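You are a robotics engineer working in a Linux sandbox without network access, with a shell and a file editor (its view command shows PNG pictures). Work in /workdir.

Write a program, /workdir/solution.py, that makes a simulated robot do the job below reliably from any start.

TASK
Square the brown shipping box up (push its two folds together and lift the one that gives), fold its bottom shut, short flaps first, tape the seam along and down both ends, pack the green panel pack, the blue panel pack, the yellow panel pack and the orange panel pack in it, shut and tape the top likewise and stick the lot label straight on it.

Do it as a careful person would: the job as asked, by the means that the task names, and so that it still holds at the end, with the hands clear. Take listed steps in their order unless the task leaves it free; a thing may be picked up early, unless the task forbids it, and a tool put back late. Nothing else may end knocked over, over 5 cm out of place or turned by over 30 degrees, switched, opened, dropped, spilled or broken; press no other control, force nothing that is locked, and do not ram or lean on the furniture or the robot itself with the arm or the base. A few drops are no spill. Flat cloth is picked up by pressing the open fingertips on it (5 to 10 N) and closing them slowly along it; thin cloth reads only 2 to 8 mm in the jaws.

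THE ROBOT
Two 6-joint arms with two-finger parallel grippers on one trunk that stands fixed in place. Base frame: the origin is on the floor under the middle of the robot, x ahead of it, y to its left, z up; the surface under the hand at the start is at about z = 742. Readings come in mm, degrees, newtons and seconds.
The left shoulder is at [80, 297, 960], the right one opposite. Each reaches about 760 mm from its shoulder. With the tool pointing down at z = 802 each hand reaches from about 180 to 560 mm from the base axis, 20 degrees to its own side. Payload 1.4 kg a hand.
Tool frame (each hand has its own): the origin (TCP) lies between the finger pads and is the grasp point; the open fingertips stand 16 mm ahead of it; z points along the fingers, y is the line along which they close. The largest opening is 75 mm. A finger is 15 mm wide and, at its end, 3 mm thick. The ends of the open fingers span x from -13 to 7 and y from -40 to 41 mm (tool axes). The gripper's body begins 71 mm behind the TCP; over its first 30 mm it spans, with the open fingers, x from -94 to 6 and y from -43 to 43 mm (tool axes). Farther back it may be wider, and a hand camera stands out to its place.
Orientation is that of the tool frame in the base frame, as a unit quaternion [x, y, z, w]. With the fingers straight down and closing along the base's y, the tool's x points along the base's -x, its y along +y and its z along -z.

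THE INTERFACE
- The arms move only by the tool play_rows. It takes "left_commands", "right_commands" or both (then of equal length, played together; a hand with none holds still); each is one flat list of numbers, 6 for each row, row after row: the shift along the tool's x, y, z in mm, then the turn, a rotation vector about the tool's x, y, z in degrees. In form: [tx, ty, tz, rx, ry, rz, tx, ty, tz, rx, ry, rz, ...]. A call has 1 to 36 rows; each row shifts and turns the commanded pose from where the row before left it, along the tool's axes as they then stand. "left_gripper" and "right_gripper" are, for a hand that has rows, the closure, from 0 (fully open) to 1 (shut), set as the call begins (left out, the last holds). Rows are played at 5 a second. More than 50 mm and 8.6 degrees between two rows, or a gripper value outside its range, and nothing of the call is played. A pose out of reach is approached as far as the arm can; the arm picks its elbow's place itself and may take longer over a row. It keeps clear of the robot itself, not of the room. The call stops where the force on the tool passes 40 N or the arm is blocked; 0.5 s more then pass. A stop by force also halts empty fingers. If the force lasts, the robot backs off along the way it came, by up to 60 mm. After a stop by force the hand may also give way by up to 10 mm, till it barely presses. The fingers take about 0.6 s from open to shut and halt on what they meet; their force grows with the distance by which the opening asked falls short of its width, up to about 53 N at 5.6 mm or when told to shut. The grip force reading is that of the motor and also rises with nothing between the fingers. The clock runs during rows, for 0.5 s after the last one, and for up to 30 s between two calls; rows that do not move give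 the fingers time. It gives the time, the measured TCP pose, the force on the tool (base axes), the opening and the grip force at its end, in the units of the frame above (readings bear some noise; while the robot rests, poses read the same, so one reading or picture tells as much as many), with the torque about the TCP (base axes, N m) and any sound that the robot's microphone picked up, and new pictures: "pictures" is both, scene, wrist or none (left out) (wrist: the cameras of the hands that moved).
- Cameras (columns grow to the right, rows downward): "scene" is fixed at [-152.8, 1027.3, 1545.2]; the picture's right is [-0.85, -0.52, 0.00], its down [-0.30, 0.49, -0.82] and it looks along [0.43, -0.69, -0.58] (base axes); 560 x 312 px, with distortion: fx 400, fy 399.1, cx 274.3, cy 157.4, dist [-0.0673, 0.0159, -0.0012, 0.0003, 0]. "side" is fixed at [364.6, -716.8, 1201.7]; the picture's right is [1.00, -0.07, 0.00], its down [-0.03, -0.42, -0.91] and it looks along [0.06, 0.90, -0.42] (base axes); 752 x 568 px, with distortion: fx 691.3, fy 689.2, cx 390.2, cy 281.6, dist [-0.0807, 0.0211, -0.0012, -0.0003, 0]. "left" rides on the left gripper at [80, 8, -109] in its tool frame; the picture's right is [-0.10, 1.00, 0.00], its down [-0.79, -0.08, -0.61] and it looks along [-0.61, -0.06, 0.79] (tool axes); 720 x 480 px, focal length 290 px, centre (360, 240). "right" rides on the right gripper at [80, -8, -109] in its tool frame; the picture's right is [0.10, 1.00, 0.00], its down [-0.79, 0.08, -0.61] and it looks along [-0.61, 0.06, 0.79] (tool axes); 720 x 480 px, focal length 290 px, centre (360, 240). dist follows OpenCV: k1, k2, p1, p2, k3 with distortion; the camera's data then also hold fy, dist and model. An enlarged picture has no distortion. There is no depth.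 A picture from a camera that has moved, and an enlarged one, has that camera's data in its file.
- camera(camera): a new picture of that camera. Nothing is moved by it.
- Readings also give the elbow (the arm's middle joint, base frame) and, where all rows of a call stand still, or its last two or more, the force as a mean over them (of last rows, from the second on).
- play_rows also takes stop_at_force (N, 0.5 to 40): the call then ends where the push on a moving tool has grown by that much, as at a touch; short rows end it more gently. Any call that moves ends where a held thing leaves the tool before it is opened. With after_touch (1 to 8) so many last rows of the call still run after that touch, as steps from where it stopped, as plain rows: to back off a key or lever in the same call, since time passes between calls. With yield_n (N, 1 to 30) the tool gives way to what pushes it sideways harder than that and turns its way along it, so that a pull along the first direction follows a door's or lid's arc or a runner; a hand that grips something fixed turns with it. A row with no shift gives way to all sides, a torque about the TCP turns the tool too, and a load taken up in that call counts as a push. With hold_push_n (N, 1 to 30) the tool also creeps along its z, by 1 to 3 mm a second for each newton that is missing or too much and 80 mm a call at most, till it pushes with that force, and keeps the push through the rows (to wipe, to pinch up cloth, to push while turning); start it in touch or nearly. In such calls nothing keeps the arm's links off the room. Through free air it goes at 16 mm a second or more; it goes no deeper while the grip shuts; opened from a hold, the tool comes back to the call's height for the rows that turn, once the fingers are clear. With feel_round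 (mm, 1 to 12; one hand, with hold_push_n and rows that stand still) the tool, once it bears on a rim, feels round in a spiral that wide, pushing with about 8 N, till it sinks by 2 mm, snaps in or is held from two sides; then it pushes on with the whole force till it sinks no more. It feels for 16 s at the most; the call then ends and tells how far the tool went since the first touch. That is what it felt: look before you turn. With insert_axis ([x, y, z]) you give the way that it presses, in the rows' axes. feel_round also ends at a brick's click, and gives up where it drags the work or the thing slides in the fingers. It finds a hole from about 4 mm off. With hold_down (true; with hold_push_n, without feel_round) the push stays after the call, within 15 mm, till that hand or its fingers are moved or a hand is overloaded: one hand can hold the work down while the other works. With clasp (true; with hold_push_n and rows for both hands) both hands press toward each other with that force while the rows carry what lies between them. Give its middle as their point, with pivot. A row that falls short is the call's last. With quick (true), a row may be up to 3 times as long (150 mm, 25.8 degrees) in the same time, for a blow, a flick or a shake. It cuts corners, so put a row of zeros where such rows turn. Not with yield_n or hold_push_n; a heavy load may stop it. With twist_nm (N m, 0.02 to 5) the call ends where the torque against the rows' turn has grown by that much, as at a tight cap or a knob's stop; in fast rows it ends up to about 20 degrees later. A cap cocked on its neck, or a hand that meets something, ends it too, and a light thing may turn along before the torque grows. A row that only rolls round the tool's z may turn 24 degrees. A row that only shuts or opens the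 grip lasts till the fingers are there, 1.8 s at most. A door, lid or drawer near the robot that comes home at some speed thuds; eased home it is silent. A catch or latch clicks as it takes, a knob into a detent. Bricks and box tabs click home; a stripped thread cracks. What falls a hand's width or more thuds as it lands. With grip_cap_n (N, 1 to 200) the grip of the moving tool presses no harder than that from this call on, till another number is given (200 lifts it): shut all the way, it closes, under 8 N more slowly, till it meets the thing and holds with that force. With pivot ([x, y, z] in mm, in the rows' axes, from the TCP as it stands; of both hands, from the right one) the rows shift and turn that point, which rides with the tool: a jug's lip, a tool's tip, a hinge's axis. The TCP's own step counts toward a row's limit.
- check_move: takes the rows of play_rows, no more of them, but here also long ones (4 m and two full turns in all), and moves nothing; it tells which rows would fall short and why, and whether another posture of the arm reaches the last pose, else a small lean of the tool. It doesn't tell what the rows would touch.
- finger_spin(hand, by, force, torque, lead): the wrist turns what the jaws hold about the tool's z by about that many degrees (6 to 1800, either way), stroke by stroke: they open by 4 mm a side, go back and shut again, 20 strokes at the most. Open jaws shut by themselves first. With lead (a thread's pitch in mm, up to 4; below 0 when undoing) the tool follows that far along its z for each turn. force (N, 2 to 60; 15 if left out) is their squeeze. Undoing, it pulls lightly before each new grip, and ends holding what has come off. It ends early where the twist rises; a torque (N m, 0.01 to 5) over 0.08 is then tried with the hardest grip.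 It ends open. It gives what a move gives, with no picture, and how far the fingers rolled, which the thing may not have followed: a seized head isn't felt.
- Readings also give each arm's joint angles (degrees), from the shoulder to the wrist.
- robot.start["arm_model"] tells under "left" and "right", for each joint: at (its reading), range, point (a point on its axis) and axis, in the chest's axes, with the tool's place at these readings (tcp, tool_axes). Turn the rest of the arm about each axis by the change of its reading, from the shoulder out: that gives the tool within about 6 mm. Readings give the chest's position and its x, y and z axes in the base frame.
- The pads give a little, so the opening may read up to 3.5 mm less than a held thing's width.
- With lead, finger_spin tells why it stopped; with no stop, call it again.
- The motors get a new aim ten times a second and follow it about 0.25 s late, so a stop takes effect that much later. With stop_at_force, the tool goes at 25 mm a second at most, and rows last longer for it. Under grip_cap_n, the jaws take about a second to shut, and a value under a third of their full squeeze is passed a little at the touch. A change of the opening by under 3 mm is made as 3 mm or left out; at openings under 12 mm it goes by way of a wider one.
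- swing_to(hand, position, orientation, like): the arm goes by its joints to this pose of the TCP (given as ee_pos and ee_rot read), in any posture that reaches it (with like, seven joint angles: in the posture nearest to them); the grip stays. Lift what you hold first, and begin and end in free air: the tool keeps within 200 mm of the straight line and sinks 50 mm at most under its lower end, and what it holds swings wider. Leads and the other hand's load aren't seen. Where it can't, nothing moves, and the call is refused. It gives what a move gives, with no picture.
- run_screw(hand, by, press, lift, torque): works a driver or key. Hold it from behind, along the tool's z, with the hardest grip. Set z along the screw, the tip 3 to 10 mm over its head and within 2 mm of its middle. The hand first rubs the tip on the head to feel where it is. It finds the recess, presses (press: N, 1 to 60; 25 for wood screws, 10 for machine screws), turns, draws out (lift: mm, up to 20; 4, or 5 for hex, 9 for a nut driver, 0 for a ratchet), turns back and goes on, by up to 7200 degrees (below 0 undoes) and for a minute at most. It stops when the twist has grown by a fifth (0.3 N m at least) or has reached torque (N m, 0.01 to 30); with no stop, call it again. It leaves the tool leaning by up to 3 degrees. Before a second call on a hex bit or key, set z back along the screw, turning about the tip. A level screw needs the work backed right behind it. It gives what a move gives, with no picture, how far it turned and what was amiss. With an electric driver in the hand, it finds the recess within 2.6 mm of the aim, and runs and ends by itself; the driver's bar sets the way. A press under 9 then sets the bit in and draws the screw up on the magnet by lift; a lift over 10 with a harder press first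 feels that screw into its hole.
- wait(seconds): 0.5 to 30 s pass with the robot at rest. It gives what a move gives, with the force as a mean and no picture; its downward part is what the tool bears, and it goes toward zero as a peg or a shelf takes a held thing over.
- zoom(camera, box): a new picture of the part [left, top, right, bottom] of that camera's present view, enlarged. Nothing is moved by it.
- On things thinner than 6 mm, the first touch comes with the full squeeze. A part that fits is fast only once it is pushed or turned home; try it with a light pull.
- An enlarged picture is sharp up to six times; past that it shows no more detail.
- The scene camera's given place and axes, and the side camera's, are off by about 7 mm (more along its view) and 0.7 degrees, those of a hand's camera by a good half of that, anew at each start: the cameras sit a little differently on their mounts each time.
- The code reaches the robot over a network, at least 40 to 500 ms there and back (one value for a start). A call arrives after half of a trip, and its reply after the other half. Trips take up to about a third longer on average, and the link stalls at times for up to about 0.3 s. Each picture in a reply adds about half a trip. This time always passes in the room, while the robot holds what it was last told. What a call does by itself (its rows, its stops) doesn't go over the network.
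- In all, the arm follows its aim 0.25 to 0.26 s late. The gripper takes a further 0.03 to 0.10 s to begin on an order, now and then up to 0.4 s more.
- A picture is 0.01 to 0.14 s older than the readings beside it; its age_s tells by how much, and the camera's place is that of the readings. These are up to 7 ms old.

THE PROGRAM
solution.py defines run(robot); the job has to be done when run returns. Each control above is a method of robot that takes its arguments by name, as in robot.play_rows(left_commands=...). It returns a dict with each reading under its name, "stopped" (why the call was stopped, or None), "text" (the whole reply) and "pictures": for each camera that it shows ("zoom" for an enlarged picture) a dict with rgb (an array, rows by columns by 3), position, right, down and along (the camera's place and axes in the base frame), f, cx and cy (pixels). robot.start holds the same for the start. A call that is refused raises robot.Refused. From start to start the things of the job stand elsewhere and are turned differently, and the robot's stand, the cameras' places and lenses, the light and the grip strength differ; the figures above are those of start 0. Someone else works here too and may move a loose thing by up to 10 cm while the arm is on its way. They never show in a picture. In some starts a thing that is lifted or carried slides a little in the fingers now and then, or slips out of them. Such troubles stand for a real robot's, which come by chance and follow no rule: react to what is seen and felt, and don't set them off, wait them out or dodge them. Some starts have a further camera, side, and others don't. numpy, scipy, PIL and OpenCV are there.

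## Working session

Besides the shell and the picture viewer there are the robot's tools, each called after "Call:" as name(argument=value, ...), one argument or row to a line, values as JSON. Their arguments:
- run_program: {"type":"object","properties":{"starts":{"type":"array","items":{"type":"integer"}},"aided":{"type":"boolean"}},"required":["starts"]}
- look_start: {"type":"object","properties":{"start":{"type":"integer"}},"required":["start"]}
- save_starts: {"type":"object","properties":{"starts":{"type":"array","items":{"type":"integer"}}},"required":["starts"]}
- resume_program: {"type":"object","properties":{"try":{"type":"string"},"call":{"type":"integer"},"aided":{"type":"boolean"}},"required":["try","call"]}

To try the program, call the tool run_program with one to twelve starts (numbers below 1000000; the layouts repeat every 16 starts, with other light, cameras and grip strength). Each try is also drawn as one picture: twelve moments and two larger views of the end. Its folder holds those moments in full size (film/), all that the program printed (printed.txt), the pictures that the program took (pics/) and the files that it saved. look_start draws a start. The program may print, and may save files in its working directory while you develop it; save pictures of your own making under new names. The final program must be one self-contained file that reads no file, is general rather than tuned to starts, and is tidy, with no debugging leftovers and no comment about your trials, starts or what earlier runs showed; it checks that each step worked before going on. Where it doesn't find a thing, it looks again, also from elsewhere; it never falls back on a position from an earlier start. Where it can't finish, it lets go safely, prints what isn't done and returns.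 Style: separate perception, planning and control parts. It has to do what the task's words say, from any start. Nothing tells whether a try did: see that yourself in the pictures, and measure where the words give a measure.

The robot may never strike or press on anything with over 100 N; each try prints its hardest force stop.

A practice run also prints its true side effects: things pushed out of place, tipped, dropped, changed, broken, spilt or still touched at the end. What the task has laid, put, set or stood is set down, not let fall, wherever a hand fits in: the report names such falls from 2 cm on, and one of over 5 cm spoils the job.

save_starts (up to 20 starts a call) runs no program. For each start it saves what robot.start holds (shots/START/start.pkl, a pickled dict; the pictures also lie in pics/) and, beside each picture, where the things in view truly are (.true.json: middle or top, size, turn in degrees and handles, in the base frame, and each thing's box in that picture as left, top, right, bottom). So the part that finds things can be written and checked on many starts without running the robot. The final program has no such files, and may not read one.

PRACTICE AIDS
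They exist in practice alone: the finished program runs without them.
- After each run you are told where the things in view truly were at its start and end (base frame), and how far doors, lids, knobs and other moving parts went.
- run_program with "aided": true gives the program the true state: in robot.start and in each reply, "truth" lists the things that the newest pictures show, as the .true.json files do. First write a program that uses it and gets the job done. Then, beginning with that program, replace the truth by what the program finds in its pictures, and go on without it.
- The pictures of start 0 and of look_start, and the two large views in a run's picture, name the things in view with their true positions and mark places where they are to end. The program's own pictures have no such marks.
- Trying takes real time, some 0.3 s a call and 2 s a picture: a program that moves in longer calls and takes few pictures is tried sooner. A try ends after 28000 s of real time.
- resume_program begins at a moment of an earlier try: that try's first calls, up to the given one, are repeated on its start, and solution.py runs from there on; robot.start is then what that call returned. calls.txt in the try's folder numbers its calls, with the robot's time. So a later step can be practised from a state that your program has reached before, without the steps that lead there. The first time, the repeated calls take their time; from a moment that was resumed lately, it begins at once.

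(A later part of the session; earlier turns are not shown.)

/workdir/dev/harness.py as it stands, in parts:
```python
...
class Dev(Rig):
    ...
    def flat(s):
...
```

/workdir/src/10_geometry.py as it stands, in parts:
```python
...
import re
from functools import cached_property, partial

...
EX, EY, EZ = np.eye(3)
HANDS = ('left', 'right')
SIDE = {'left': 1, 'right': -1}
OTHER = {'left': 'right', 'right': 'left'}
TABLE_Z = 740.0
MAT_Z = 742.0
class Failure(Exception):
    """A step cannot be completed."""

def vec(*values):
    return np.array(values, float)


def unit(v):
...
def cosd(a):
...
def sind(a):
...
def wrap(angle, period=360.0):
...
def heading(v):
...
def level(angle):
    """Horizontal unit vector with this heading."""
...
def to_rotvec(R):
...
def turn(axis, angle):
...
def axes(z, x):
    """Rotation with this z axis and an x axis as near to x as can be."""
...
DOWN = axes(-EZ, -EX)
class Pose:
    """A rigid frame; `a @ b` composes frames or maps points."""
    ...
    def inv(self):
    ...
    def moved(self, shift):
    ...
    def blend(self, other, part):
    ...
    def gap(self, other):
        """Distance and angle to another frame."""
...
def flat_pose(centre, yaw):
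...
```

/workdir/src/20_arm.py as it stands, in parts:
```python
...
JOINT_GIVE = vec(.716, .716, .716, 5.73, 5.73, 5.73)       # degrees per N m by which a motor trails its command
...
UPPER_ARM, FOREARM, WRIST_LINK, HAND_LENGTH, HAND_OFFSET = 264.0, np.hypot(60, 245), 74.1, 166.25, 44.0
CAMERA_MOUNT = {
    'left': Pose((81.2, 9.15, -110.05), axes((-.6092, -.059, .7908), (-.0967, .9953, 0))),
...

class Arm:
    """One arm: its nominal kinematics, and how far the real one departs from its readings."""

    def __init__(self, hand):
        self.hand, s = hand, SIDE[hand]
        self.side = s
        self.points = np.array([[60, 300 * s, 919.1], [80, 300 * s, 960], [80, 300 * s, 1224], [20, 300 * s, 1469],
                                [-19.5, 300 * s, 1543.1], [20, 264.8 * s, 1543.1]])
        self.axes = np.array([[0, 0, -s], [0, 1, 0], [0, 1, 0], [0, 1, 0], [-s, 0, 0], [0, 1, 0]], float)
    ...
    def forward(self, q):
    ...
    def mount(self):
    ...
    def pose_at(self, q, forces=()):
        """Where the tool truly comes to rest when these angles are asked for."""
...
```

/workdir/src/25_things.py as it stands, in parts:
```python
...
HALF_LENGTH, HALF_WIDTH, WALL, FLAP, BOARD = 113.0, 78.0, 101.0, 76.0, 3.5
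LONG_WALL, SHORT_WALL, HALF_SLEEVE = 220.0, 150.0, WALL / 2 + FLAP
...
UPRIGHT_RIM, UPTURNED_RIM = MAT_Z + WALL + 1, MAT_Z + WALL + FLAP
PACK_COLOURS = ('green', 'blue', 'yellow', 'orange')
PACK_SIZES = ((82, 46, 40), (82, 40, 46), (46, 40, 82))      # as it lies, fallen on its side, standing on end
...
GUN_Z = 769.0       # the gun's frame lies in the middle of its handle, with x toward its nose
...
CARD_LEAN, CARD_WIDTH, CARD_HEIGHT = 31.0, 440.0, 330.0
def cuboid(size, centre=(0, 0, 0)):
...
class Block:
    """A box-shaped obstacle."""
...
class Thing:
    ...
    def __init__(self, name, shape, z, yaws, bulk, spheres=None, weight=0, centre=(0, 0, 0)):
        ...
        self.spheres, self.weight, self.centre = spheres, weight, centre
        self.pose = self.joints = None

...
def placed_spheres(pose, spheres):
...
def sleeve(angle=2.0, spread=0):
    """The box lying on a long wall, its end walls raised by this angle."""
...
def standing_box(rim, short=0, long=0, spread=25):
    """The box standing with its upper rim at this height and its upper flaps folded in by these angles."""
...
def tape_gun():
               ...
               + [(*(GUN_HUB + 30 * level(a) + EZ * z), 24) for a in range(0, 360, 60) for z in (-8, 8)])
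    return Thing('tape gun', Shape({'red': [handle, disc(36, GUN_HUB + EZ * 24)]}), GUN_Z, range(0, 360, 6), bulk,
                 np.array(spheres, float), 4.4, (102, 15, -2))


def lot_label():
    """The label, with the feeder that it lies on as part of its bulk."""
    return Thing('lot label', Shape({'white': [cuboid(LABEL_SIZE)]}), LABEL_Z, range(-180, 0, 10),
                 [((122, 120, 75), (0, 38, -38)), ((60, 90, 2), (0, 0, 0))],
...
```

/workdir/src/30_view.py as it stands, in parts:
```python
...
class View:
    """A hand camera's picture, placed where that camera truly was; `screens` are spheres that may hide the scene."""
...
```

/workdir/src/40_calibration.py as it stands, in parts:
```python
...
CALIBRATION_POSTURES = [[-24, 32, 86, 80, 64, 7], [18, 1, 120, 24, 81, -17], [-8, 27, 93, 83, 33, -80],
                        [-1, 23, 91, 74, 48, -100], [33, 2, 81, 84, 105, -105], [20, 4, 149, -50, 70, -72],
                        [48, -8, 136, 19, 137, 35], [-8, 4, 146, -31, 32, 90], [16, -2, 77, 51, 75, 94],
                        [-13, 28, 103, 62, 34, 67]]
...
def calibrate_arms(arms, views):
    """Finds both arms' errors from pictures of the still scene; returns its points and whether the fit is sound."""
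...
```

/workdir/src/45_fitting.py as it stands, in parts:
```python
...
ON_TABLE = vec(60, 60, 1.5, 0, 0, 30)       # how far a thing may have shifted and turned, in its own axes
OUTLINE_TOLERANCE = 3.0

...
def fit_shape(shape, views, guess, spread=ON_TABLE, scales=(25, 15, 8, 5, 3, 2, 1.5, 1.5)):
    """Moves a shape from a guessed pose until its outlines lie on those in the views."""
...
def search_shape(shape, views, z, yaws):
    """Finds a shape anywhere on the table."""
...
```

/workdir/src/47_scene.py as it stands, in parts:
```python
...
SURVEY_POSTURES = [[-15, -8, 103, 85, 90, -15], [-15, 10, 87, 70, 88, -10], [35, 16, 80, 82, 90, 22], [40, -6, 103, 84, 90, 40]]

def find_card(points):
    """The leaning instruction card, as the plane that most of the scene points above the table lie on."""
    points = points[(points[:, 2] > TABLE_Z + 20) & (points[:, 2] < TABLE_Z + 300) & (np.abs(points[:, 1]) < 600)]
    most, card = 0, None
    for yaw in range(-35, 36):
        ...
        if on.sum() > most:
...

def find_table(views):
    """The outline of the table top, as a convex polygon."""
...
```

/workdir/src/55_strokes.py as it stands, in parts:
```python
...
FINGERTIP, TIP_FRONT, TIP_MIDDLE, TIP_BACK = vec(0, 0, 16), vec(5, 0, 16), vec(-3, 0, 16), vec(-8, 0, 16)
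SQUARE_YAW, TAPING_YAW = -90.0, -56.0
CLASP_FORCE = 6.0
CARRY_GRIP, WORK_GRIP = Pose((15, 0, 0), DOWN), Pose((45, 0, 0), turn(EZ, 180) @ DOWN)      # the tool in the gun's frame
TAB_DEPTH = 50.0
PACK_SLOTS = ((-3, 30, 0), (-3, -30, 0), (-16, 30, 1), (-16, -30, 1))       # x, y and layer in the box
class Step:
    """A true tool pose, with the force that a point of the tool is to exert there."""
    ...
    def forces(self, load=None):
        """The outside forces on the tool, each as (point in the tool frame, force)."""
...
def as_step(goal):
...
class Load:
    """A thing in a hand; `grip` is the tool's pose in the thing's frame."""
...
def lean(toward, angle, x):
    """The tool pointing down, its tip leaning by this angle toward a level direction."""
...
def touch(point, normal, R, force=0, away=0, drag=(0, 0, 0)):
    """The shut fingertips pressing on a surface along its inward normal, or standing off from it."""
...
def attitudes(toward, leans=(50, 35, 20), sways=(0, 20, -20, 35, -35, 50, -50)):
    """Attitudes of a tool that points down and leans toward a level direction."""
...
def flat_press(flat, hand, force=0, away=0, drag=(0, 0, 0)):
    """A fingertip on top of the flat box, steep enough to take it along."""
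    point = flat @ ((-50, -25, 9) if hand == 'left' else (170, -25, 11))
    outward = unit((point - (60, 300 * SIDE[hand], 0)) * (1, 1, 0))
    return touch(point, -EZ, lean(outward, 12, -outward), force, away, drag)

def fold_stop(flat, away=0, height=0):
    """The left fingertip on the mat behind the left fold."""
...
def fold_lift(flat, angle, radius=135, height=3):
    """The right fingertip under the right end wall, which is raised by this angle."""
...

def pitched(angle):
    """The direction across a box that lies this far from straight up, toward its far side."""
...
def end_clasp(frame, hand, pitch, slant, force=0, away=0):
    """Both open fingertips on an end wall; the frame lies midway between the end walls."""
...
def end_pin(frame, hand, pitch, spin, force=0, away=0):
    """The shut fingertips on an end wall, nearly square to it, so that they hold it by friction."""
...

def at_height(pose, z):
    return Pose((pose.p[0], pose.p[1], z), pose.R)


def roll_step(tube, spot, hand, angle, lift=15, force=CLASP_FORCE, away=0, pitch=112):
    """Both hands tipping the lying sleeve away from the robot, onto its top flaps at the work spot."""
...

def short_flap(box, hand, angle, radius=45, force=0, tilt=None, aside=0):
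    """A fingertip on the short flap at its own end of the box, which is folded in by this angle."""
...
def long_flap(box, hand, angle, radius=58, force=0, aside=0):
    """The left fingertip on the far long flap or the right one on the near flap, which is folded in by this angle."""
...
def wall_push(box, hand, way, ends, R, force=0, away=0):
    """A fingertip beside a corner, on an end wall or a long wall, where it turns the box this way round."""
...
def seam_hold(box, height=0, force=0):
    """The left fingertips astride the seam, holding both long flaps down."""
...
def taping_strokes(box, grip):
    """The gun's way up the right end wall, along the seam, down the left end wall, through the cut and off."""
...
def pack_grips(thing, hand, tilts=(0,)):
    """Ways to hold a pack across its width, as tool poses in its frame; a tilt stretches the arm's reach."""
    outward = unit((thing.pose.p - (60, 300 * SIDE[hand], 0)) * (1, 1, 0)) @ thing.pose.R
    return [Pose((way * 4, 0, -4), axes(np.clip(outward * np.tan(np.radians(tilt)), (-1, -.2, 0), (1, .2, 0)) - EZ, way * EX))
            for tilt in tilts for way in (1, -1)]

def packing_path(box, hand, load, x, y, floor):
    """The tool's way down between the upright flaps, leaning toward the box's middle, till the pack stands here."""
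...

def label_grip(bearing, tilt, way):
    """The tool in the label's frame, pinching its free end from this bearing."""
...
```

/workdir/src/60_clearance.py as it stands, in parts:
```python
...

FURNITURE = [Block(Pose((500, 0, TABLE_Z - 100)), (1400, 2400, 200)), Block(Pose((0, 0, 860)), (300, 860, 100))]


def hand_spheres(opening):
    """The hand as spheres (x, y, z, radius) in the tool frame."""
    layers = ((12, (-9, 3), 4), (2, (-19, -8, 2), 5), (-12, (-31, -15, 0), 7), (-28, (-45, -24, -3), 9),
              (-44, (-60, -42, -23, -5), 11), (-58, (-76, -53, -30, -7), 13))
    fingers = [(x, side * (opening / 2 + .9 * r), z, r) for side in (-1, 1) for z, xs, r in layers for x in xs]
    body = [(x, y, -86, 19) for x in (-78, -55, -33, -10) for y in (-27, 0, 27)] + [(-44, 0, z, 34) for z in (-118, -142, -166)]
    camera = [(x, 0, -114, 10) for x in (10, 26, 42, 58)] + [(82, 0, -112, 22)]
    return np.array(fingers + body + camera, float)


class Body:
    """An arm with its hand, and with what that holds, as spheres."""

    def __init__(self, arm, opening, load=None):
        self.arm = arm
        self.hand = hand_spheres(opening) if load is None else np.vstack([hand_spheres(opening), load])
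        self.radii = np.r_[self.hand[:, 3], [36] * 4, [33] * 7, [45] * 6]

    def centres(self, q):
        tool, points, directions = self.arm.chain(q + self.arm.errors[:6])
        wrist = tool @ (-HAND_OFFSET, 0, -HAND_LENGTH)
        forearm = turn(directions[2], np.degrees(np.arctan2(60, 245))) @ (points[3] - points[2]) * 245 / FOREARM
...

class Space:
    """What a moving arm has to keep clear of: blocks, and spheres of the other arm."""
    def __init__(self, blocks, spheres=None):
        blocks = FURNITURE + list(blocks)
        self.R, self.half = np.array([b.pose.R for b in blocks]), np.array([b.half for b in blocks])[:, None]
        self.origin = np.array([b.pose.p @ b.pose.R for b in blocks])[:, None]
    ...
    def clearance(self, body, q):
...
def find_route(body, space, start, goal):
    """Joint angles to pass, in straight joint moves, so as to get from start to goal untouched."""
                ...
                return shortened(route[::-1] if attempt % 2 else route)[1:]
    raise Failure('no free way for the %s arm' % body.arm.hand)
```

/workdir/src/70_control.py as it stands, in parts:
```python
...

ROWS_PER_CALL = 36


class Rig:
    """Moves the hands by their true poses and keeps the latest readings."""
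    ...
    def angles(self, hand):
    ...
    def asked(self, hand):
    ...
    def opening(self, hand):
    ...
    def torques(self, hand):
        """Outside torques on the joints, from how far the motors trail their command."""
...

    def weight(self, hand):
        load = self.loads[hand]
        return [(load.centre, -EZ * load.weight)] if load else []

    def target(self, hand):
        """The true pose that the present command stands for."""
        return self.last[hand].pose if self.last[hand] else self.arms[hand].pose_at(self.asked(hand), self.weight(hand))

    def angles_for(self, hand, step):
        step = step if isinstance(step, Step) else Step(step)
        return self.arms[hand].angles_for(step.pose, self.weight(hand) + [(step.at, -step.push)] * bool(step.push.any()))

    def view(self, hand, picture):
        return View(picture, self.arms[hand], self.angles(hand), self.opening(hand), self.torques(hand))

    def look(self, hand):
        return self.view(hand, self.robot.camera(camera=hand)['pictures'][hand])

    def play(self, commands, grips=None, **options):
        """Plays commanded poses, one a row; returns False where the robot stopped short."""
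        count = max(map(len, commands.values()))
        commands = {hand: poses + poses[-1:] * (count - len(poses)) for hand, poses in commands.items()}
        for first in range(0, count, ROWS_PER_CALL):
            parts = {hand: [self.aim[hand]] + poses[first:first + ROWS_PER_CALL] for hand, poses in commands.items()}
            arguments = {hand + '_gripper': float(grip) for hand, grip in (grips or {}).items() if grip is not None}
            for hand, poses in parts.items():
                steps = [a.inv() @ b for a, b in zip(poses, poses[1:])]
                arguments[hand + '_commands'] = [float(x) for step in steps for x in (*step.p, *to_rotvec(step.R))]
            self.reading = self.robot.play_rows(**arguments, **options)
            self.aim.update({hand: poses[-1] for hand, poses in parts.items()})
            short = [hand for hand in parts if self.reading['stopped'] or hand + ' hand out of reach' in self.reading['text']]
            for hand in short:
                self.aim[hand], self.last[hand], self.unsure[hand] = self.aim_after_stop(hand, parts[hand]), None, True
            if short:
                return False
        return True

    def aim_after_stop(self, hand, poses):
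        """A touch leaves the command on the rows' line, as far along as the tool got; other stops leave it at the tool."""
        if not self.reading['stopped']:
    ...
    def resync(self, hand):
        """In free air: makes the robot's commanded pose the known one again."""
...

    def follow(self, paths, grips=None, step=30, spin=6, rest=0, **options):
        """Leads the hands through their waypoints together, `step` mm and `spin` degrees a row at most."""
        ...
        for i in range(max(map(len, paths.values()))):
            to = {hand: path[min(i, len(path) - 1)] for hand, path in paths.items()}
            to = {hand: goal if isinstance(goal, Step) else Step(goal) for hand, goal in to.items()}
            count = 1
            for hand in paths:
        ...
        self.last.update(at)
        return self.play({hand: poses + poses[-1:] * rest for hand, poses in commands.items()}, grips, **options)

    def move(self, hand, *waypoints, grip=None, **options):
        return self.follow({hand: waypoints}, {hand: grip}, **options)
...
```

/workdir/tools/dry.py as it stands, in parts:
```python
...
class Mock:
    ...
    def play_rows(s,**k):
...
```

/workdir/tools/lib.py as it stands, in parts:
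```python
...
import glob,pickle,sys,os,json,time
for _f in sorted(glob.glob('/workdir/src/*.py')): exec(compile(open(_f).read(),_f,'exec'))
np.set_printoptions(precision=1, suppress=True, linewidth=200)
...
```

```bash
cd /workdir && python3 - <<'E'
p='/workdir/src/55_strokes.py'; s=open(p).read()
s=s.replace("SQUARE_YAW, TAPING_YAW = -90.0, -56.0","TAPING_YAW = -48.0").replace("TAB_DEPTH = 50.0","TAB_DEPTH = 48.0")
a=s.index("def roll_step"); b=s.index("def short_flap")
s=s[:a]+'''def clasped(at, stations, force=CLASP_FORCE):
    """A hand's way in to an end wall, pressing on it through the stations, and out again."""
    first, last = stations[0], stations[-1]
    return ([at(*first, 0, 22), at(*first, 0, 0), at(*first, force, 0)] + [at(*station, force, 0) for station in stations]
            + [at(*last, force, 0), at(*last, 0, 0), at(*last, 0, 22)])


def rolling_path(tube, spot, hand, pitch):
    """One hand's part in tipping the lying sleeve away from the robot, onto its top flaps at the work spot."""
    def at(angle, lift, force, away):
        middle = at_height(tube.blend(spot, angle / 90), MAT_Z + (HALF_SLEEVE - 1) * sind(angle) + HALF_WIDTH * cosd(angle) + lift)
        return end_clasp(middle @ Pose(20 * pitched(angle)), hand, pitch + angle, 14, force, away)
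    return clasped(at, [(0, 0)] + [(angle, 15) for angle in range(0, 91, 15)] + [(90, 5), (90, 0)])


def flipping_path(box, spot, hand, first_pitch, last_pitch, spin):
    """One hand's part in turning the upturned box over about its long axis, onto the work spot."""
    def at(angle, z, force, away):
        pitch = first_pitch + (last_pitch - first_pitch) * angle / 180
        return end_pin(at_height(box.blend(spot, angle / 180), MAT_Z + z), hand, pitch, spin + .96 * angle, force, away)
    return clasped(at, [(0, 93), (0, 115)] + [(angle, 138) for angle in range(24, 145, 24)] + [(180, 104), (180, 89), (180, 81)])


def sliding_path(box, goal, hand, pitch, spin):
    """One hand's part in shifting the box along the table by its end walls."""
    def at(part, force, away):
        return end_pin(at_height(box.blend(goal, part), MAT_Z + 78), hand, pitch, spin, force, away)
    return clasped(at, [(0,), (.5,), (1,)])


def aligning_path(tube, goal, hand, pitch):
    """One hand's part in shoving and turning the lying sleeve by its end walls."""
    def at(part, force, away):
        return end_clasp(at_height(tube.blend(goal, part), MAT_Z + 95), hand, pitch, 35, force, away)
    return clasped(at, [(0,), (.5,), (1,)], 3)


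'''+s[b:]
s=s.replace('''def pitched(angle):''','''def squaring_strokes(flat, shift, start=0):
    """Both hands' ways that push the folds together, raise the right one, shift the sleeve and bend it past square."""
    shifted = flat @ Pose(EX * shift)
    return {
        'ready': {'left': [fold_stop(flat, 15, 22)], 'right': [fold_lift(flat, 0, 162, 22)]},
        'raise': {'left': [fold_stop(flat)],
                  'right': [fold_lift(flat, start, 135, 1)] + [fold_lift(flat, a) for a in np.arange(start + 2.5, 80, 2.5)]},
        'shift': {'left': [fold_stop(shifted, 0, 3)], 'right': [fold_lift(shifted, 80)]},
        'pass': {'right': [fold_lift(shifted, a) for a in np.arange(82.5, 106, 2.5)] + [fold_lift(shifted, 105, 122)]},
        'leave': {'left': [fold_stop(shifted, 25, 13), fold_stop(shifted, 130, 130)]},
        'bend': {'right': [fold_lift(shifted, a, 120) for a in range(108, 151, 3)]},
        'ease': {'right': [fold_lift(shifted, 135, 150)] + [fold_lift(shifted, a, 165) for a in range(130, 104, -5)]
                          + [fold_lift(shifted, 100, 185)]}}


def pitched(angle):''')
a=s.index("def packing_path"); b=s.index("def label_grip")
s=s[:a]+'''def packing_path(box, hand, load, slot, tilt):
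    """The tool's way in between the upright flaps and down, leaning toward the box's middle, till the pack stands in its slot."""
    def holding(R, x, y, z):
        corners = (load.grip.inv() @ cuboid(*load.thing.bulk[0])) @ (box.R @ R).T
        return at_height(Pose(box @ (x, y, 0) - corners.mean(0), box.R @ R), z - corners[:, 2].min())
    (x, y, floor), inward = slot, SIDE[hand] * EX
    upright = axes((x, y, -215), -inward)
    return [holding(lean(inward + EY * .6, tilt, -inward), x / 2, y * .7, box.p[2] + FLAP + 8),
            holding(upright, x, y, box.p[2] - 22), holding(upright, x, y, floor + 8), holding(upright, x, y, floor - 3)]


'''+s[b:]
open(p,'w').write(s)
p='/workdir/src/60_clearance.py'; s=open(p).read()
s=s.replace("        blocks = FURNITURE + list(blocks)\n","")
a=s.index("FURNITURE ="); b=s.index("def hand_spheres"); s=s[:a]+s[b:]
s=s.replace("raise Failure('no free way","raise Setback('no free way")
open(p,'w').write(s)
p='/workdir/src/10_geometry.py'; s=open(p).read()
s=s.replace('''def vec(''','''class Setback(Failure):
    """A step went wrong in a way that another attempt may mend."""


def vec(''',1)
open(p,'w').write(s)
p='/workdir/src/47_scene.py'; s=open(p).read()
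s=s.replace('''

def find_card''','''FURNITURE = [Block(Pose((500, 0, TABLE_Z - 100)), (1400, 2400, 200)), Block(Pose((0, 0, 860)), (300, 860, 100))]
NOT_YET_SEEN = [Block(Pose((615, 0, 885), turn(EY, CARD_LEAN)), (12, 1460, 340)), Block(Pose((500, 0, 790)), (700, 1400, 100))]


class Scene(dict):
    """The loose things by name, the table's outline and the fixed obstacles."""

    def __init__(self):
        super().__init__((thing.name, thing) for thing in (sleeve(), tape_gun(), lot_label(), *map(pack, PACK_COLOURS)))
        self.fixed, self.table = FURNITURE + NOT_YET_SEEN, None

    def put(self, thing, pose):
        self[thing.name], thing.pose = thing, pose
        return thing

    def blocks(self, *without):
        return self.fixed + [block for name, thing in self.items() if thing.pose and name not in without for block in thing.blocks()]

    def inset(self, points):
        """How far the outermost of these points lies inside the table's edge."""
        return min(cv2.pointPolygonTest(self.table, (float(x), float(y)), True) for x, y, *_ in points)


def find_card''',1)
s+='''def recognise(thing, views):
    """Looks for a thing where it was, then anywhere, and for a pack also fallen over; gives it and its sighting, or None."""
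    if thing.pose:
        sighting = fit_shape(thing.shape, views, at_height(thing.pose, thing.z))
        if sighting.sound(.7):
            return thing, sighting
    found = []
    for form in [pack(thing.name, size) for size in PACK_SIZES] if thing.name in PACK_COLOURS else [thing]:
        found.append((form, search_shape(form.shape, views, form.z, form.yaws)))
        if found[-1][1].sound(.8):
            break
    return max((item for item in found if item[1].sound()), key=lambda item: item[1].share, default=None)


def height_error(scene, views):
    """By how much the calibrated arms see the things on the table too high."""
    free = ON_TABLE + (0, 0, 5, 0, 0, 0)
    return float(np.median([fit_shape(thing.shape, views, thing.pose, free).pose.p[2] - thing.z for thing in scene.values()]))


'''
open(p,'w').write(s)
p='/workdir/src/55_strokes.py'; s=open(p).read()
f='''def at_height(pose, z):
    return Pose((pose.p[0], pose.p[1], z), pose.R)


'''
open(p,'w').write(s.replace(f,'')); open('/workdir/src/10_geometry.py','a').write(f)

p='/workdir/src/70_control.py'; s=open(p).read()
a=s.index("    def weight("); b=s.index("    def aim_after_stop")
s=s[:a]+'''    def weight(self, hand):
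        return Step(None).forces(self.loads[hand])

    def target(self, hand):
        """The true pose that the present command stands for."""
        return self.last[hand].pose if self.last[hand] else self.arms[hand].pose_at(self.asked(hand), self.weight(hand))

    def angles_for(self, hand, goal):
        step = as_step(goal)
        return self.arms[hand].angles_for(step.pose, step.forces(self.loads[hand]))

    def look(self, *hands):
        """New pictures from these hands' cameras, once they have come to rest."""
        self.play({hand: [self.aim[hand]] for hand in hands}, pictures='wrist')
        return [View(self.reading['pictures'][hand], self.arms[hand], self.angles(hand), self.opening(hand), self.torques(hand),
                     Body(self.arms[OTHER[hand]], self.opening(OTHER[hand])).spheres(self.angles(OTHER[hand]))) for hand in hands]

    def play(self, commands, openings=None, **options):
        """Plays commanded poses, one a row; tells whether a touch that was asked for ended them."""
        count = max(map(len, commands.values()))
        commands = {hand: poses + poses[-1:] * (count - len(poses)) for hand, poses in commands.items()}
        for first in range(0, count, ROWS_PER_CALL):
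            parts = {hand: [self.aim[hand]] + poses[first:first + ROWS_PER_CALL] for hand, poses in commands.items()}
            arguments = {hand + '_gripper': 1 - float(mm) / WIDEST for hand, mm in (openings or {}).items() if mm is not None}
            for hand, poses in parts.items():
                steps = [a.inv() @ b for a, b in zip(poses, poses[1:])]
                arguments[hand + '_commands'] = [float(x) for step in steps for x in (*step.p, *to_rotvec(step.R))]
            self.reading = self.robot.play_rows(**arguments, **options)
            self.aim.update({hand: poses[-1] for hand, poses in parts.items()})
            short = [hand for hand in parts if self.reading['stopped'] or hand + ' hand out of reach' in self.reading['text']]
            for hand in short:
                self.aim[hand], self.last[hand], self.unsure[hand] = self.aim_after_stop(hand, parts[hand]), None, True
            if short and self.reading['stopped'] and 'stop_at_force' in options:
                return True
            if short:
                raise Setback('the %s hand stopped short (%s)' % (short[0], self.reading['stopped'] or 'out of reach'))
        return False

'''+s[b:]
s=s.replace("def follow(self, paths, grips=None,","def follow(self, paths, openings=None,").replace("in commands.items()}, grips, **options)","in commands.items()}, openings, **options)")
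s=s.replace('''            to = {hand: path[min(i, len(path) - 1)] for hand, path in paths.items()}
            to = {hand: goal if isinstance(goal, Step) else Step(goal) for hand, goal in to.items()}
''','''            to = {hand: as_step(path[min(i, len(path) - 1)]) for hand, path in paths.items()}
''')
a=s.index("    def move("); 
s=s[:a]+'''    def move(self, hand, *waypoints, **options):
        return self.follow({hand: waypoints}, **options)

    def shift(self, hand, by, **options):
        return self.move(hand, self.target(hand).moved(by), **options)

    def grip(self, hand, opening, rows=3, **options):
        self.play({hand: [self.aim[hand]] * rows}, {hand: opening}, **options)

    def overshoot(self, hand):
        """How far the pressing point of the tool lies beyond its intended place, along its push."""
        step = self.last[hand]
        return (self.tool(hand) @ step.at - step.pose @ step.at) @ unit(step.push)

    def sweep(self, routes, openings=None, pace=1.0):
        """Leads the arms by their joints through lists of joint angles."""
        commands = {}
        for hand, route in routes.items():
            if self.unsure[hand]:
                self.resync(hand)
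            arm = self.arms[hand]
            commands[hand], at, self.last[hand] = [], self.asked(hand), None
            for q in route:
                probe = [arm.forward(at + (q - at) * part) for part in np.linspace(0, 1, 21)]
                count = int(np.ceil(max(1, 20 * np.max([a.gap(b) / vec(42, 8) / pace for a, b in zip(probe, probe[1:])]))))
                commands[hand] += [arm.forward(at + (q - at) * (k + 1) / count) for k in range(count)]
                commands[hand] += commands[hand][-1:] * (q is not route[-1])
                at = q
        self.play(commands, openings)

    def body(self, hand, opening=0):
        return Body(self.arms[hand], max(self.opening(hand), opening), self.loads[hand] and self.loads[hand].spheres)

    def spheres(self, hand):
        return self.body(hand).spheres(self.angles(hand))

    def travel(self, hand, goal, blocks, opening=None):
        """Takes a hand through free air to a pose, clear of the blocks and of the other arm."""
        arm, pose = self.arms[hand], as_step(goal).pose
        route = find_route(self.body(hand, opening or 0), Space(blocks, self.spheres(OTHER[hand])),
                           arm.angles_for(self.target(hand))[0], arm.angles_for(pose)[0])
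        route = [q - JOINT_GIVE * arm.torques(q, self.weight(hand)) for q in route[:-1]] + [self.angles_for(hand, pose)[0]]
        self.sweep({hand: route}, {hand: opening}, .7 if self.loads[hand] else 1)
        if self.tool(hand).gap(pose)[0] > 25:
            raise Setback('something holds the %s arm back' % hand)

    def settle(self, hand, tolerance=1.0):
        """Nudges a resting hand until it is truly where it was sent."""
        goal = self.target(hand)
        for _ in range(2):
            tool, target = self.tool(hand), self.target(hand)
            if not tolerance < np.max(tool.gap(goal) / vec(1, .7)) < 10:
                break
            self.move(hand, Pose(target.p + goal.p - tool.p, goal.R @ tool.R.T @ target.R))


'''
s=s.replace("ROWS_PER_CALL = 36\n","ROWS_PER_CALL = 36\n")
open(p,'w').write(s)
p='/workdir/src/20_arm.py'; s=open(p).read()
s=s.replace("CAMERA_MOUNT = {","WIDEST = 75.0\nCAMERA_MOUNT = {",1).replace("\n\nclass Arm:",'''

def outward(hand, point):
    """The level direction from a hand's shoulder to a point."""
    return unit((point - vec(60, 300 * SIDE[hand], 0)) * (1, 1, 0))


class Arm:''',1); open(p,'w').write(s)
p='/workdir/src/55_strokes.py'; s=open(p).read()
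s=s.replace('''    outward = unit((point - (60, 300 * SIDE[hand], 0)) * (1, 1, 0))
    return touch(point, -EZ, lean(outward, 12, -outward), force, away, drag)''','''    return touch(point, -EZ, lean(outward(hand, point), 12, -outward(hand, point)), force, away, drag)


def dragging_path(flat, goal, hand, force=8):
    """One hand's part in drawing the flat box over the table."""
    way = flat_press(goal, hand).pose.p - flat_press(flat, hand).pose.p
    drag = way / (np.linalg.norm(way) + 10) * force * .45
    return ([flat_press(flat, hand, 0, 40), flat_press(flat, hand), flat_press(flat, hand, force)]
            + [flat_press(flat.blend(goal, part), hand, force, 0, drag) for part in (0, .5, 1)]
            + [flat_press(goal, hand, force), flat_press(goal, hand), flat_press(goal, hand, 0, 40)])''')
s=s.replace('''    outward = unit((thing.pose.p - (60, 300 * SIDE[hand], 0)) * (1, 1, 0)) @ thing.pose.R
''','''    out = outward(hand, thing.pose.p) @ thing.pose.R
''').replace("np.clip(outward * np.tan","np.clip(out * np.tan")
open(p,'w').write(s)
E
cat > src/65_planner.py <<'E'
# ======================================================================================
# Planning: choosing places, grips and attitudes
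# ======================================================================================

AMPLE = 20.0        # a rating, in mm to spare, that needs no bettering
HOVER = 75.0
PACK_OPENING, GUN_OPENING = 66.0, 60.0


class Motion:
    """One hand's waypoints, with its opening and what it holds."""

    def __init__(self, hand, steps, opening=0, load=None):
        self.hand, self.steps, self.opening, self.load = hand, [as_step(step) for step in steps], opening, load


def best(options, rating):
    """The first of the best-rated options, and its rating; `rating(option, floor)` may give up at the floor."""
    choice, top = None, -np.inf
    for option in options:
        score = rating(option, top)
        if score > top:
            choice, top = option, score
        if top >= AMPLE:
            break
    return choice, top


def need(choice, score, what, least=-3):
    if score < least:
        raise Setback('there is no room or reach to ' + what)
    return choice


def facing_robot(x, y):
    """The box's pose at a place, turned so that both hands can clasp its ends."""
    return flat_pose((x, y, MAT_Z), -90 + y / 7)


def footprint(pose, size, centre=(0, 0, 0)):
    """Low spheres that cover a rectangle on the table."""
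    xs, ys = (np.linspace(-1, 1, int(length / 28) + 1) * (length / 2 - 16) for length in size[:2])
    return np.array([(*(pose @ (centre[0] + x, centre[1] + y, 0))[:2], TABLE_Z + 30, 24) for x in xs for y in ys])


class Planner:
    """Chooses among the ways to do a piece of work by their reach and clearance."""

    def __init__(self, arms, scene):
        self.arms, self.scene = arms, scene

    def space(self, *without, spheres=None):
        return Space(self.scene.blocks(*without), spheres)

    def spheres(self, motion, step):
        arm = self.arms[motion.hand]
        return Body(arm, motion.opening, motion.load and motion.load.spheres).spheres(arm.angles_for(step.pose)[0])

    def swept(self, motions):
        return np.vstack([self.spheres(motion, step) for motion in motions for step in motion.steps])

    def rate(self, motion, floor=-np.inf, space=None, touched=None):
        """What a motion has to spare in reach and clearance; near the fingertips it may come close to what it touches."""
        score = AMPLE
        for step in motion.steps:
            score = min(score, 3 * self.arms[motion.hand].angles_for(step.pose, step.forces(motion.load))[1])
            if score <= floor:
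                return score
        for step, surface in zip(motion.steps, touched or itertools.repeat(None)) if space else ():
            spheres = self.spheres(motion, step)
            gaps = space.gaps(spheres)
            if surface:
                from_tip = np.linalg.norm(spheres[:, :3] - step.pose @ step.at, axis=1)
                gaps = np.minimum(gaps, surface.gaps(spheres) + np.maximum(0, 25 - .3 * from_tip))
            score = min(score, gaps.min())
            if score <= floor:
                break
        return score

    def choose(self, motions, space, touched=None):
        return best(motions, partial(self.rate, space=space, touched=touched))

    def over_table(self, *without):
        """The obstacles for a hand that works right down at the table top."""
        return Space(self.scene.blocks(*without)[1:])

    def in_the_way(self, spheres):
        low = spheres[spheres[:, 2] - spheres[:, 3] < GUN_Z + 45]
        return [name for name in ('tape gun',) + PACK_COLOURS
                if name in self.scene and self.scene[name].pose and Space(self.scene[name].blocks()).gaps(low).min() < 5]

    # ---- looking

    def viewpoint(self, hand, point, bearing, space, distance=340, steepness=48):
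        """A tool pose whose camera sees a point in the free part of its picture, looking about along this bearing."""
        def pose(turned, tilted, nearer, roll):
            ray = level(bearing + turned) * cosd(steepness + tilted) - EZ * sind(steepness + tilted)
            R = axes(ray, level(bearing + turned + 90)) @ turn(EZ, roll) @ turn(EX, -20)
            return Pose(point - ray * distance * (1 - nearer / 100), R) @ self.arms[hand].mount().inv()
        changes = sorted(itertools.product((0, 20, -20, 40, -40, 65, -65), (0, -10, 10, -20), (0, 15), (0, 30, -30, 60, -60)),
                         key=lambda change: np.abs(change) @ (1, 2, 1.5, .6))
        motion = need(*self.choose((Motion(hand, [pose(*change)], WIDEST) for change in changes), space), 'look at the work', 5)
        return motion.steps[0].pose

    # ---- the box

    def roll(self, tube, spot, hand, space):
        return self.choose((Motion(hand, rolling_path(tube, spot, hand, pitch), WIDEST) for pitch in (112, 118, 106, 124, 100, 130, 94)), space)

    def flip(self, box, spot, hand, space):
        options = itertools.product((130, 150, 110), (180, 200, 160, 220), (100, 85, 118))
        return self.choose((Motion(hand, flipping_path(box, spot, hand, *option)) for option in options), space)

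    def slide(self, box, goal, hand, space):
        options = itertools.product((175, 155, 195, 135, 215), (90, 270, 60, 120, 240, 300))
        return self.choose((Motion(hand, sliding_path(box, goal, hand, *option)) for option in options), space)

    def align(self, tube, goal, hand, space):
        return self.choose((Motion(hand, aligning_path(tube, goal, hand, pitch), WIDEST) for pitch in (140, 125, 155, 170)), space)

    def spin(self, box, goal, hand, space, ends=False):
        way = np.sign(wrap(goal.yaw - box.yaw))
        stations = [box.blend(at_height(goal, box.p[2]), part) for part in (0, 0, 0, .25, .5, .75, 1, 1, 1)]
        presses = [(0, 22), (0, 0)] + [(1, 0)] * 5 + [(0, 0), (0, 22)]
        normal = unit(wall_push(stations[4], hand, way, ends, DOWN, 1).push)
        motions = (Motion(hand, [wall_push(at, hand, way, ends, R, *press) for at, press in zip(stations, presses)])
                   for R in attitudes(normal, (45, 30, 10), (0, 25, -25, 45, -45)))
        return self.choose(motions, space, [Space(standing_box(box.p[2], 90, 90).blocks(at)) for at in stations])

    def both(self, way, start, goal, *without, **options):
        """Both hands' motions in moving the box, and their joint rating."""
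        motions, scores = zip(*(way(start, goal, hand, self.space('box', *without), **options) for hand in HANDS))
        return list(motions), min(scores)

    def work_at(self, spot):
        """The main motions of all the work on the standing box at this spot."""
        motions = [motion for way in (self.roll, self.flip) for motion in self.both(way, spot, spot, 'tape gun', *PACK_COLOURS)[0]]
        for rim in (UPTURNED_RIM, UPRIGHT_RIM):
            box, turned = at_height(spot, rim), flat_pose(at_height(spot, rim).p, TAPING_YAW)
            motions += [Motion(hand, [short_flap(box, hand, -30, 55), short_flap(box, hand, 160, 45, 4.5), long_flap(box, hand, -15),
                                      long_flap(box, hand, 20, 58, 7), long_flap(box, hand, 90, 58, 7)]) for hand in HANDS]
            steps = [stroke[-1] for stroke in taping_strokes(turned, WORK_GRIP).values()]
            motions.append(Motion('right', steps, 22, Load(self.scene['tape gun'], WORK_GRIP)))
        load = Load(pack('blue'), Pose((-4, 0, -4), DOWN))
        return motions + [Motion(hand, packing_path(box, hand, load, (0, 30, MAT_Z + 47), 30)[:2], 46, load) for hand in HANDS]

    def work_spot(self):
        """Where the box is to stand for all the work on it, and the room that this work takes, as spheres."""
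        space, plans = self.space('box', 'tape gun', *PACK_COLOURS), []
        for x, y in itertools.product((395, 380, 410), (-20, 0, -40, -60)):
            spot = facing_robot(x, y)
            motions = self.work_at(spot)
            room = np.vstack([self.swept(motions), (x, y, TABLE_Z + 30, np.hypot(HALF_LENGTH, HALF_WIDTH) + 15)])
            score = min(self.scene.inset([spot.p]) - 80, *(self.rate(motion, space=space) for motion in motions))
            plans.append((score - 1.5 * len(self.in_the_way(room)), spot, room))
        score, spot, room = max(plans, key=lambda plan: plan[0])
        return need(spot, score, 'work on the box', -15), room

    def squaring(self, flat, goal, shift, spot, floor=-np.inf):
        """The rating of squaring the box up after drawing it to a goal, and the room that this takes."""
        tube, strokes = goal @ Pose(EX * shift), squaring_strokes(goal, shift)
        motions = [Motion(hand, path[::-8]) for stroke in strokes.values() for hand, path in stroke.items()]
        motions += [Motion('left', [fold_stop(goal, 15)]), Motion('right', [fold_lift(goal, 0, 162, 0)])]
        motions += [Motion(hand, dragging_path(flat, goal, hand)[3:6:2]) for hand in HANDS if goal is not flat]
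        space = self.over_table('box', 'tape gun', *PACK_COLOURS)
        lying = footprint(goal, *sleeve().bulk[0])
        score = min(self.scene.inset(lying) + 25, AMPLE if goal is flat else space.gaps(lying).min() + 15)
        for motion in motions:
            score = min(score, self.rate(motion, floor, space)) if score > floor else score
        if score <= floor:
            return score, None
        rolls, rolling = self.both(self.roll, tube, spot, 'tape gun', *PACK_COLOURS)
        room = [self.swept(motions + rolls), footprint(tube, *sleeve(90).bulk[0])]
        if goal is not flat:
            passed = np.vstack([footprint(flat.blend(goal, part), *sleeve().bulk[0]) for part in (.35, .7, 1)])
            room.append(passed[Space(sleeve().blocks(flat.moved(EZ * 22))).gaps(passed) > -20])
        return min(score, rolling), np.vstack(room)

    def squaring_plan(self, flat, spot, may_drag):
        """Where to draw the flat box, how far to shift it as it opens, and the room needed."""
        options = [(flat, shift) for shift in (0, 30, -30, 60, -60, 90, 120)]
        for x, y, shift in itertools.product((420, 445, 400), (0, -30, 30, -60), (0, 50, 100)) if may_drag else ():
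            options.append((facing_robot(x, y) @ Pose(-EX * shift), shift))

        def cost(goal, shift):
            return abs(shift) / 60 + (0 if goal is flat else 3 + flat.gap(goal)[0] / 60)

        def rating(option, floor):
            score, room = self.squaring(flat, *option, spot, floor + cost(*option)) if 12 - cost(*option) > floor else (floor, None)
            return floor if room is None else min(score, 12) - cost(*option) - 3 * len(self.in_the_way(room))
        (goal, shift), _ = best(sorted(options, key=lambda option: cost(*option)), rating)
        return goal, shift, self.squaring(flat, goal, shift, spot)[1]

    def steadying(self, box, load):
        """Where the left fingertips hold the box down beside the seam while the gun passes."""
        strokes = taping_strokes(box, load.grip)
        passing = Motion('right', strokes['over'][-1:] + strokes['along'][:-1] + strokes['down'][1::5] + strokes['cut'][-1:], 22, load)
        spots = [box @ (x, 58, 1.5) for x in (-40, 0, 40)]
        motions = (Motion('left', [touch(spot, -EZ, R, 0, 22), touch(spot, -EZ, R), touch(spot, -EZ, R, 14)])
                   for spot in spots for R in attitudes(-box.R[:, 1]) + attitudes(box.R[:, 0]))
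        top = Space(standing_box(box.p[2], 90, 90).blocks(box))
        return self.choose(motions, self.space('box', spheres=self.swept([passing])), [top] * 3)

    # ---- loose things

    def gripping(self, thing, pose, hand, grip, opening, floor=-np.inf):
        """The rating of a grip on a thing that lies at this pose."""
        tool = pose @ grip
        return self.rate(Motion(hand, [tool, tool.moved(EZ * 55)], opening), floor, self.over_table(thing.name))

    def pack_grip(self, thing, hand, tilts):
        return best(pack_grips(thing, hand, tilts), lambda grip, floor: self.gripping(thing, thing.pose, hand, grip, PACK_OPENING)
                    - 12 * np.linalg.norm(grip.R[:2, 2]))

    def parking(self, thing, hand, grips, opening, room, bearings):
        """The nearest place outside the room where a thing can lie, turned from the arm's line by one of these bearings."""
        room = room[room[:, 2] - room[:, 3] < GUN_Z + 50]
        space, poses = Space(self.scene.blocks(thing.name)[1:], room), []
        for x, y, bearing in itertools.product(range(180, 620, 20), range(140, 760, 20), bearings):
            place = vec(x, y * SIDE[hand], thing.z)
            poses.append(flat_pose(place, heading(outward(hand, place)) + bearing))

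        def rating(pose, floor):
            spheres = placed_spheres(pose, thing.spheres)
            score = self.scene.inset(spheres) - 10
            score = min(score, space.gaps(spheres).min()) if score > floor else score
            for grip in grips:
                score = min(score, self.gripping(thing, pose, hand, grip, opening, floor)) if score > floor else score
            return score
        poses.sort(key=lambda pose: thing.pose.gap(pose) @ vec(1, .5))
        return need(*best(poses, rating), 'put the %s aside' % thing.name, 0)

    def labelling(self, label, box):
        """How the left hand pinches the label, and where on the box's top it lays it."""
        space, top = self.space('lot label'), Space(self.scene['box'].blocks())
        feeder, others = Space(label.blocks()[:1]), self.space('box')

        def rating(option, floor):
            grip, place = option
            pinch = label.pose @ grip
            taking = Motion('left', [pinch @ Pose(-EZ * 40), pinch, pinch.moved(label.pose.R @ (0, -25, 70))], 22)
            score = self.rate(taking, floor, space, [feeder] * 3)
            laying = Motion('left', [(place @ grip).moved(EZ * height) for height in (5, 60)])
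            return min(score, self.rate(laying, floor, others, [top] * 2)) if score > floor else score
        grips = [label_grip(bearing, tilt, way) for tilt in (18, 24, 30) for bearing in (0, 15, -15, 30, -30, 45, -45) for way in (-1, 1)]
        places = [box @ flat_pose((0, y, 3), yaw) for y in (38, -38) for yaw in (-90, 90)]
        return need(*best(itertools.product(grips, places), rating), 'put the label on')


E
cat > src/80_worker.py <<'E'
# ======================================================================================
# Control: looking, picking up and setting down
# ======================================================================================

ATTEMPTS = 3


def moved_much(before, after, distance=10, angle=6):
    return (before.gap(after) > vec(distance, angle)).any()


class Worker:
    """The robot's basic skills."""

    def __init__(self, robot):
        self.rig, self.scene = Rig(robot), Scene()
        self.plan = Planner(self.rig.arms, self.scene)

    def persist(self, action, *arguments):
        """Does something, backing off and starting anew after each setback."""
        for attempt in range(ATTEMPTS, 0, -1):
            try:
                return action(*arguments)
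            except Setback as setback:
                if attempt == 1:
                    raise
                print('Trying again: %s.' % setback)
                self.back_off()

    def back_off(self):
        """Takes the hands off whatever they touch, and forgets what has slipped out of them."""
        rig = self.rig
        for hand in HANDS:
            if rig.loads[hand] and rig.loads[hand].thing.weight and rig.opening(hand) < 12:
                rig.loads[hand] = None
        paths = {}
        for hand in HANDS:
            tool = rig.tool(hand)
            ways = [tool.moved(EZ * up - tool.R[:, 2] * back) for up, back in ((15, 35), (35, 10), (0, 35), (0, 15), (0, 0))]
            motions = [Motion(hand, [way], rig.opening(hand), rig.loads[hand]) for way in ways]
            paths[hand] = [tool] + self.plan.choose(motions, self.plan.space(spheres=rig.spheres(OTHER[hand])))[0].steps
        rig.follow(paths, step=10)

    def go(self, hand, goal, opening=None, *without):
        """Takes a hand to a pose; the other hand first makes way if it has to."""
        rig, other = self.rig, OTHER[hand]
        there = self.plan.swept([Motion(hand, [goal], WIDEST, rig.loads[hand])])
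        pressing = rig.last[other] and rig.last[other].push.any()
        if not pressing and not rig.loads[other] and apart(there, rig.spheres(other)) < 5:
            rig.travel(other, self.rest_pose(other), self.scene.blocks())
        rig.travel(hand, goal, self.scene.blocks(*without), opening)

    def rest_pose(self, hand):
        return self.rig.arms[hand].forward(vec(*SURVEY_POSTURES[0]))

    def perform(self, motions, step=10):
        """Brings both hands to the box and leads them through their motions together."""
        for motion in motions:
            self.go(motion.hand, motion.steps[0], motion.opening)
        self.rig.follow({motion.hand: motion.steps[1:] for motion in motions}, step=step)

    # ---- looking

    def look_around(self, aside=0):
        """Views of the whole table from both hands."""
        rig, views = self.rig, []
        for posture in np.array(SURVEY_POSTURES, float) - (aside, 0, 0, 0, 0, aside):
            for hand in HANDS:
                pose = rig.arms[hand].forward(posture)
                space = self.plan.space(spheres=rig.spheres(OTHER[hand]))
                if not rig.loads[hand] and self.plan.rate(Motion(hand, [pose], WIDEST), space=space) > -30 \
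                        and space.clearance(rig.body(hand, WIDEST), posture) > 10:
                    rig.travel(hand, rig.arms[hand].pose_at(posture), self.scene.blocks(), WIDEST)
                    views += rig.look(hand)
        return views

    def note(self, name, views):
        """Updates a thing's place from these views; gives the thing if they show it."""
        found = recognise(self.scene[name], views) if views else None
        if not found:
            return None
        thing, sighting = found
        thing.joints = sighting.joints
        return self.scene.put(thing, at_height(sighting.pose, thing.z))

    def find(self, name, views=()):
        """Finds a thing in these views, or else by looking around from several places."""
        thing = self.note(name, views) or self.note(name, self.look_around()) or self.note(name, self.look_around(25))
        if not thing:
            raise Failure('the %s is not to be seen' % name)
        return thing

    def watch_box(self, bearings=(-60, 60)):
        """Views of the box from each free hand."""
        middle = self.scene['box'].blocks()[0].pose.p
        hands = [hand for hand in HANDS if not self.rig.loads[hand]]
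        for hand in hands:
            space = self.plan.space(spheres=self.rig.spheres(OTHER[hand]))
            self.go(hand, self.plan.viewpoint(hand, middle, bearings[HANDS.index(hand)], space), WIDEST)
        return self.rig.look(*hands)

    def see_box(self, form=None, pose=None):
        """Looks at the box, which is expected to have this form and pose."""
        self.scene.put(form or self.scene['box'], pose or self.scene['box'].pose)
        return self.find('box', self.watch_box())

    # ---- picking up and setting down

    def take(self, hand, name, choose_grip, opening, force):
        """Grips a thing where a last look from above finds it, and lifts it."""
        rig = self.rig
        thing = self.scene[name] if self.scene[name].pose else self.find(name)
        for _ in range(ATTEMPTS + 1):
            grip, expected = choose_grip(thing), thing.pose
            above = [(expected @ grip).moved(EZ * height) for height in (HOVER, 55)]
            above = self.plan.choose([Motion(hand, [pose]) for pose in above], None)[0].steps[0].pose
            self.go(hand, above, opening)
            thing = self.find(name, rig.look(hand))
            if not moved_much(expected, thing.pose) and not moved_much(above, rig.target(hand)):
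                break
        else:
            raise Setback('the %s does not stay put' % name)
        tool = thing.pose @ grip
        rig.move(hand, tool.moved(EZ * 40), tool, step=12)
        rig.settle(hand)
        rig.grip(hand, 0, 5, grip_cap_n=force)
        if abs(rig.opening(hand) - thing.bulk[0][0][1] + 1) > 6 or rig.tool(hand).gap(tool)[0] > 10:
            rig.grip(hand, opening, grip_cap_n=200)
            rig.move(hand, above)
            raise Setback('the grip on the %s missed' % name)
        rig.loads[hand], thing.pose, thing.origin = Load(thing, grip), None, thing.origin or thing.pose
        rig.move(hand, tool.moved(EZ * 55), step=9)

    def check_load(self, hand):
        """Sees how the held thing lies between the fingers."""
        rig, load = self.rig, self.rig.loads[hand]
        view, = rig.look(hand)
        sighting = fit_shape(load.thing.shape, [view], view.tool @ load.grip.inv(), IN_FINGERS)
        if sighting.sound():
            rig.loads[hand] = Load(load.thing, sighting.pose.inv() @ view.tool)
        return rig.loads[hand]

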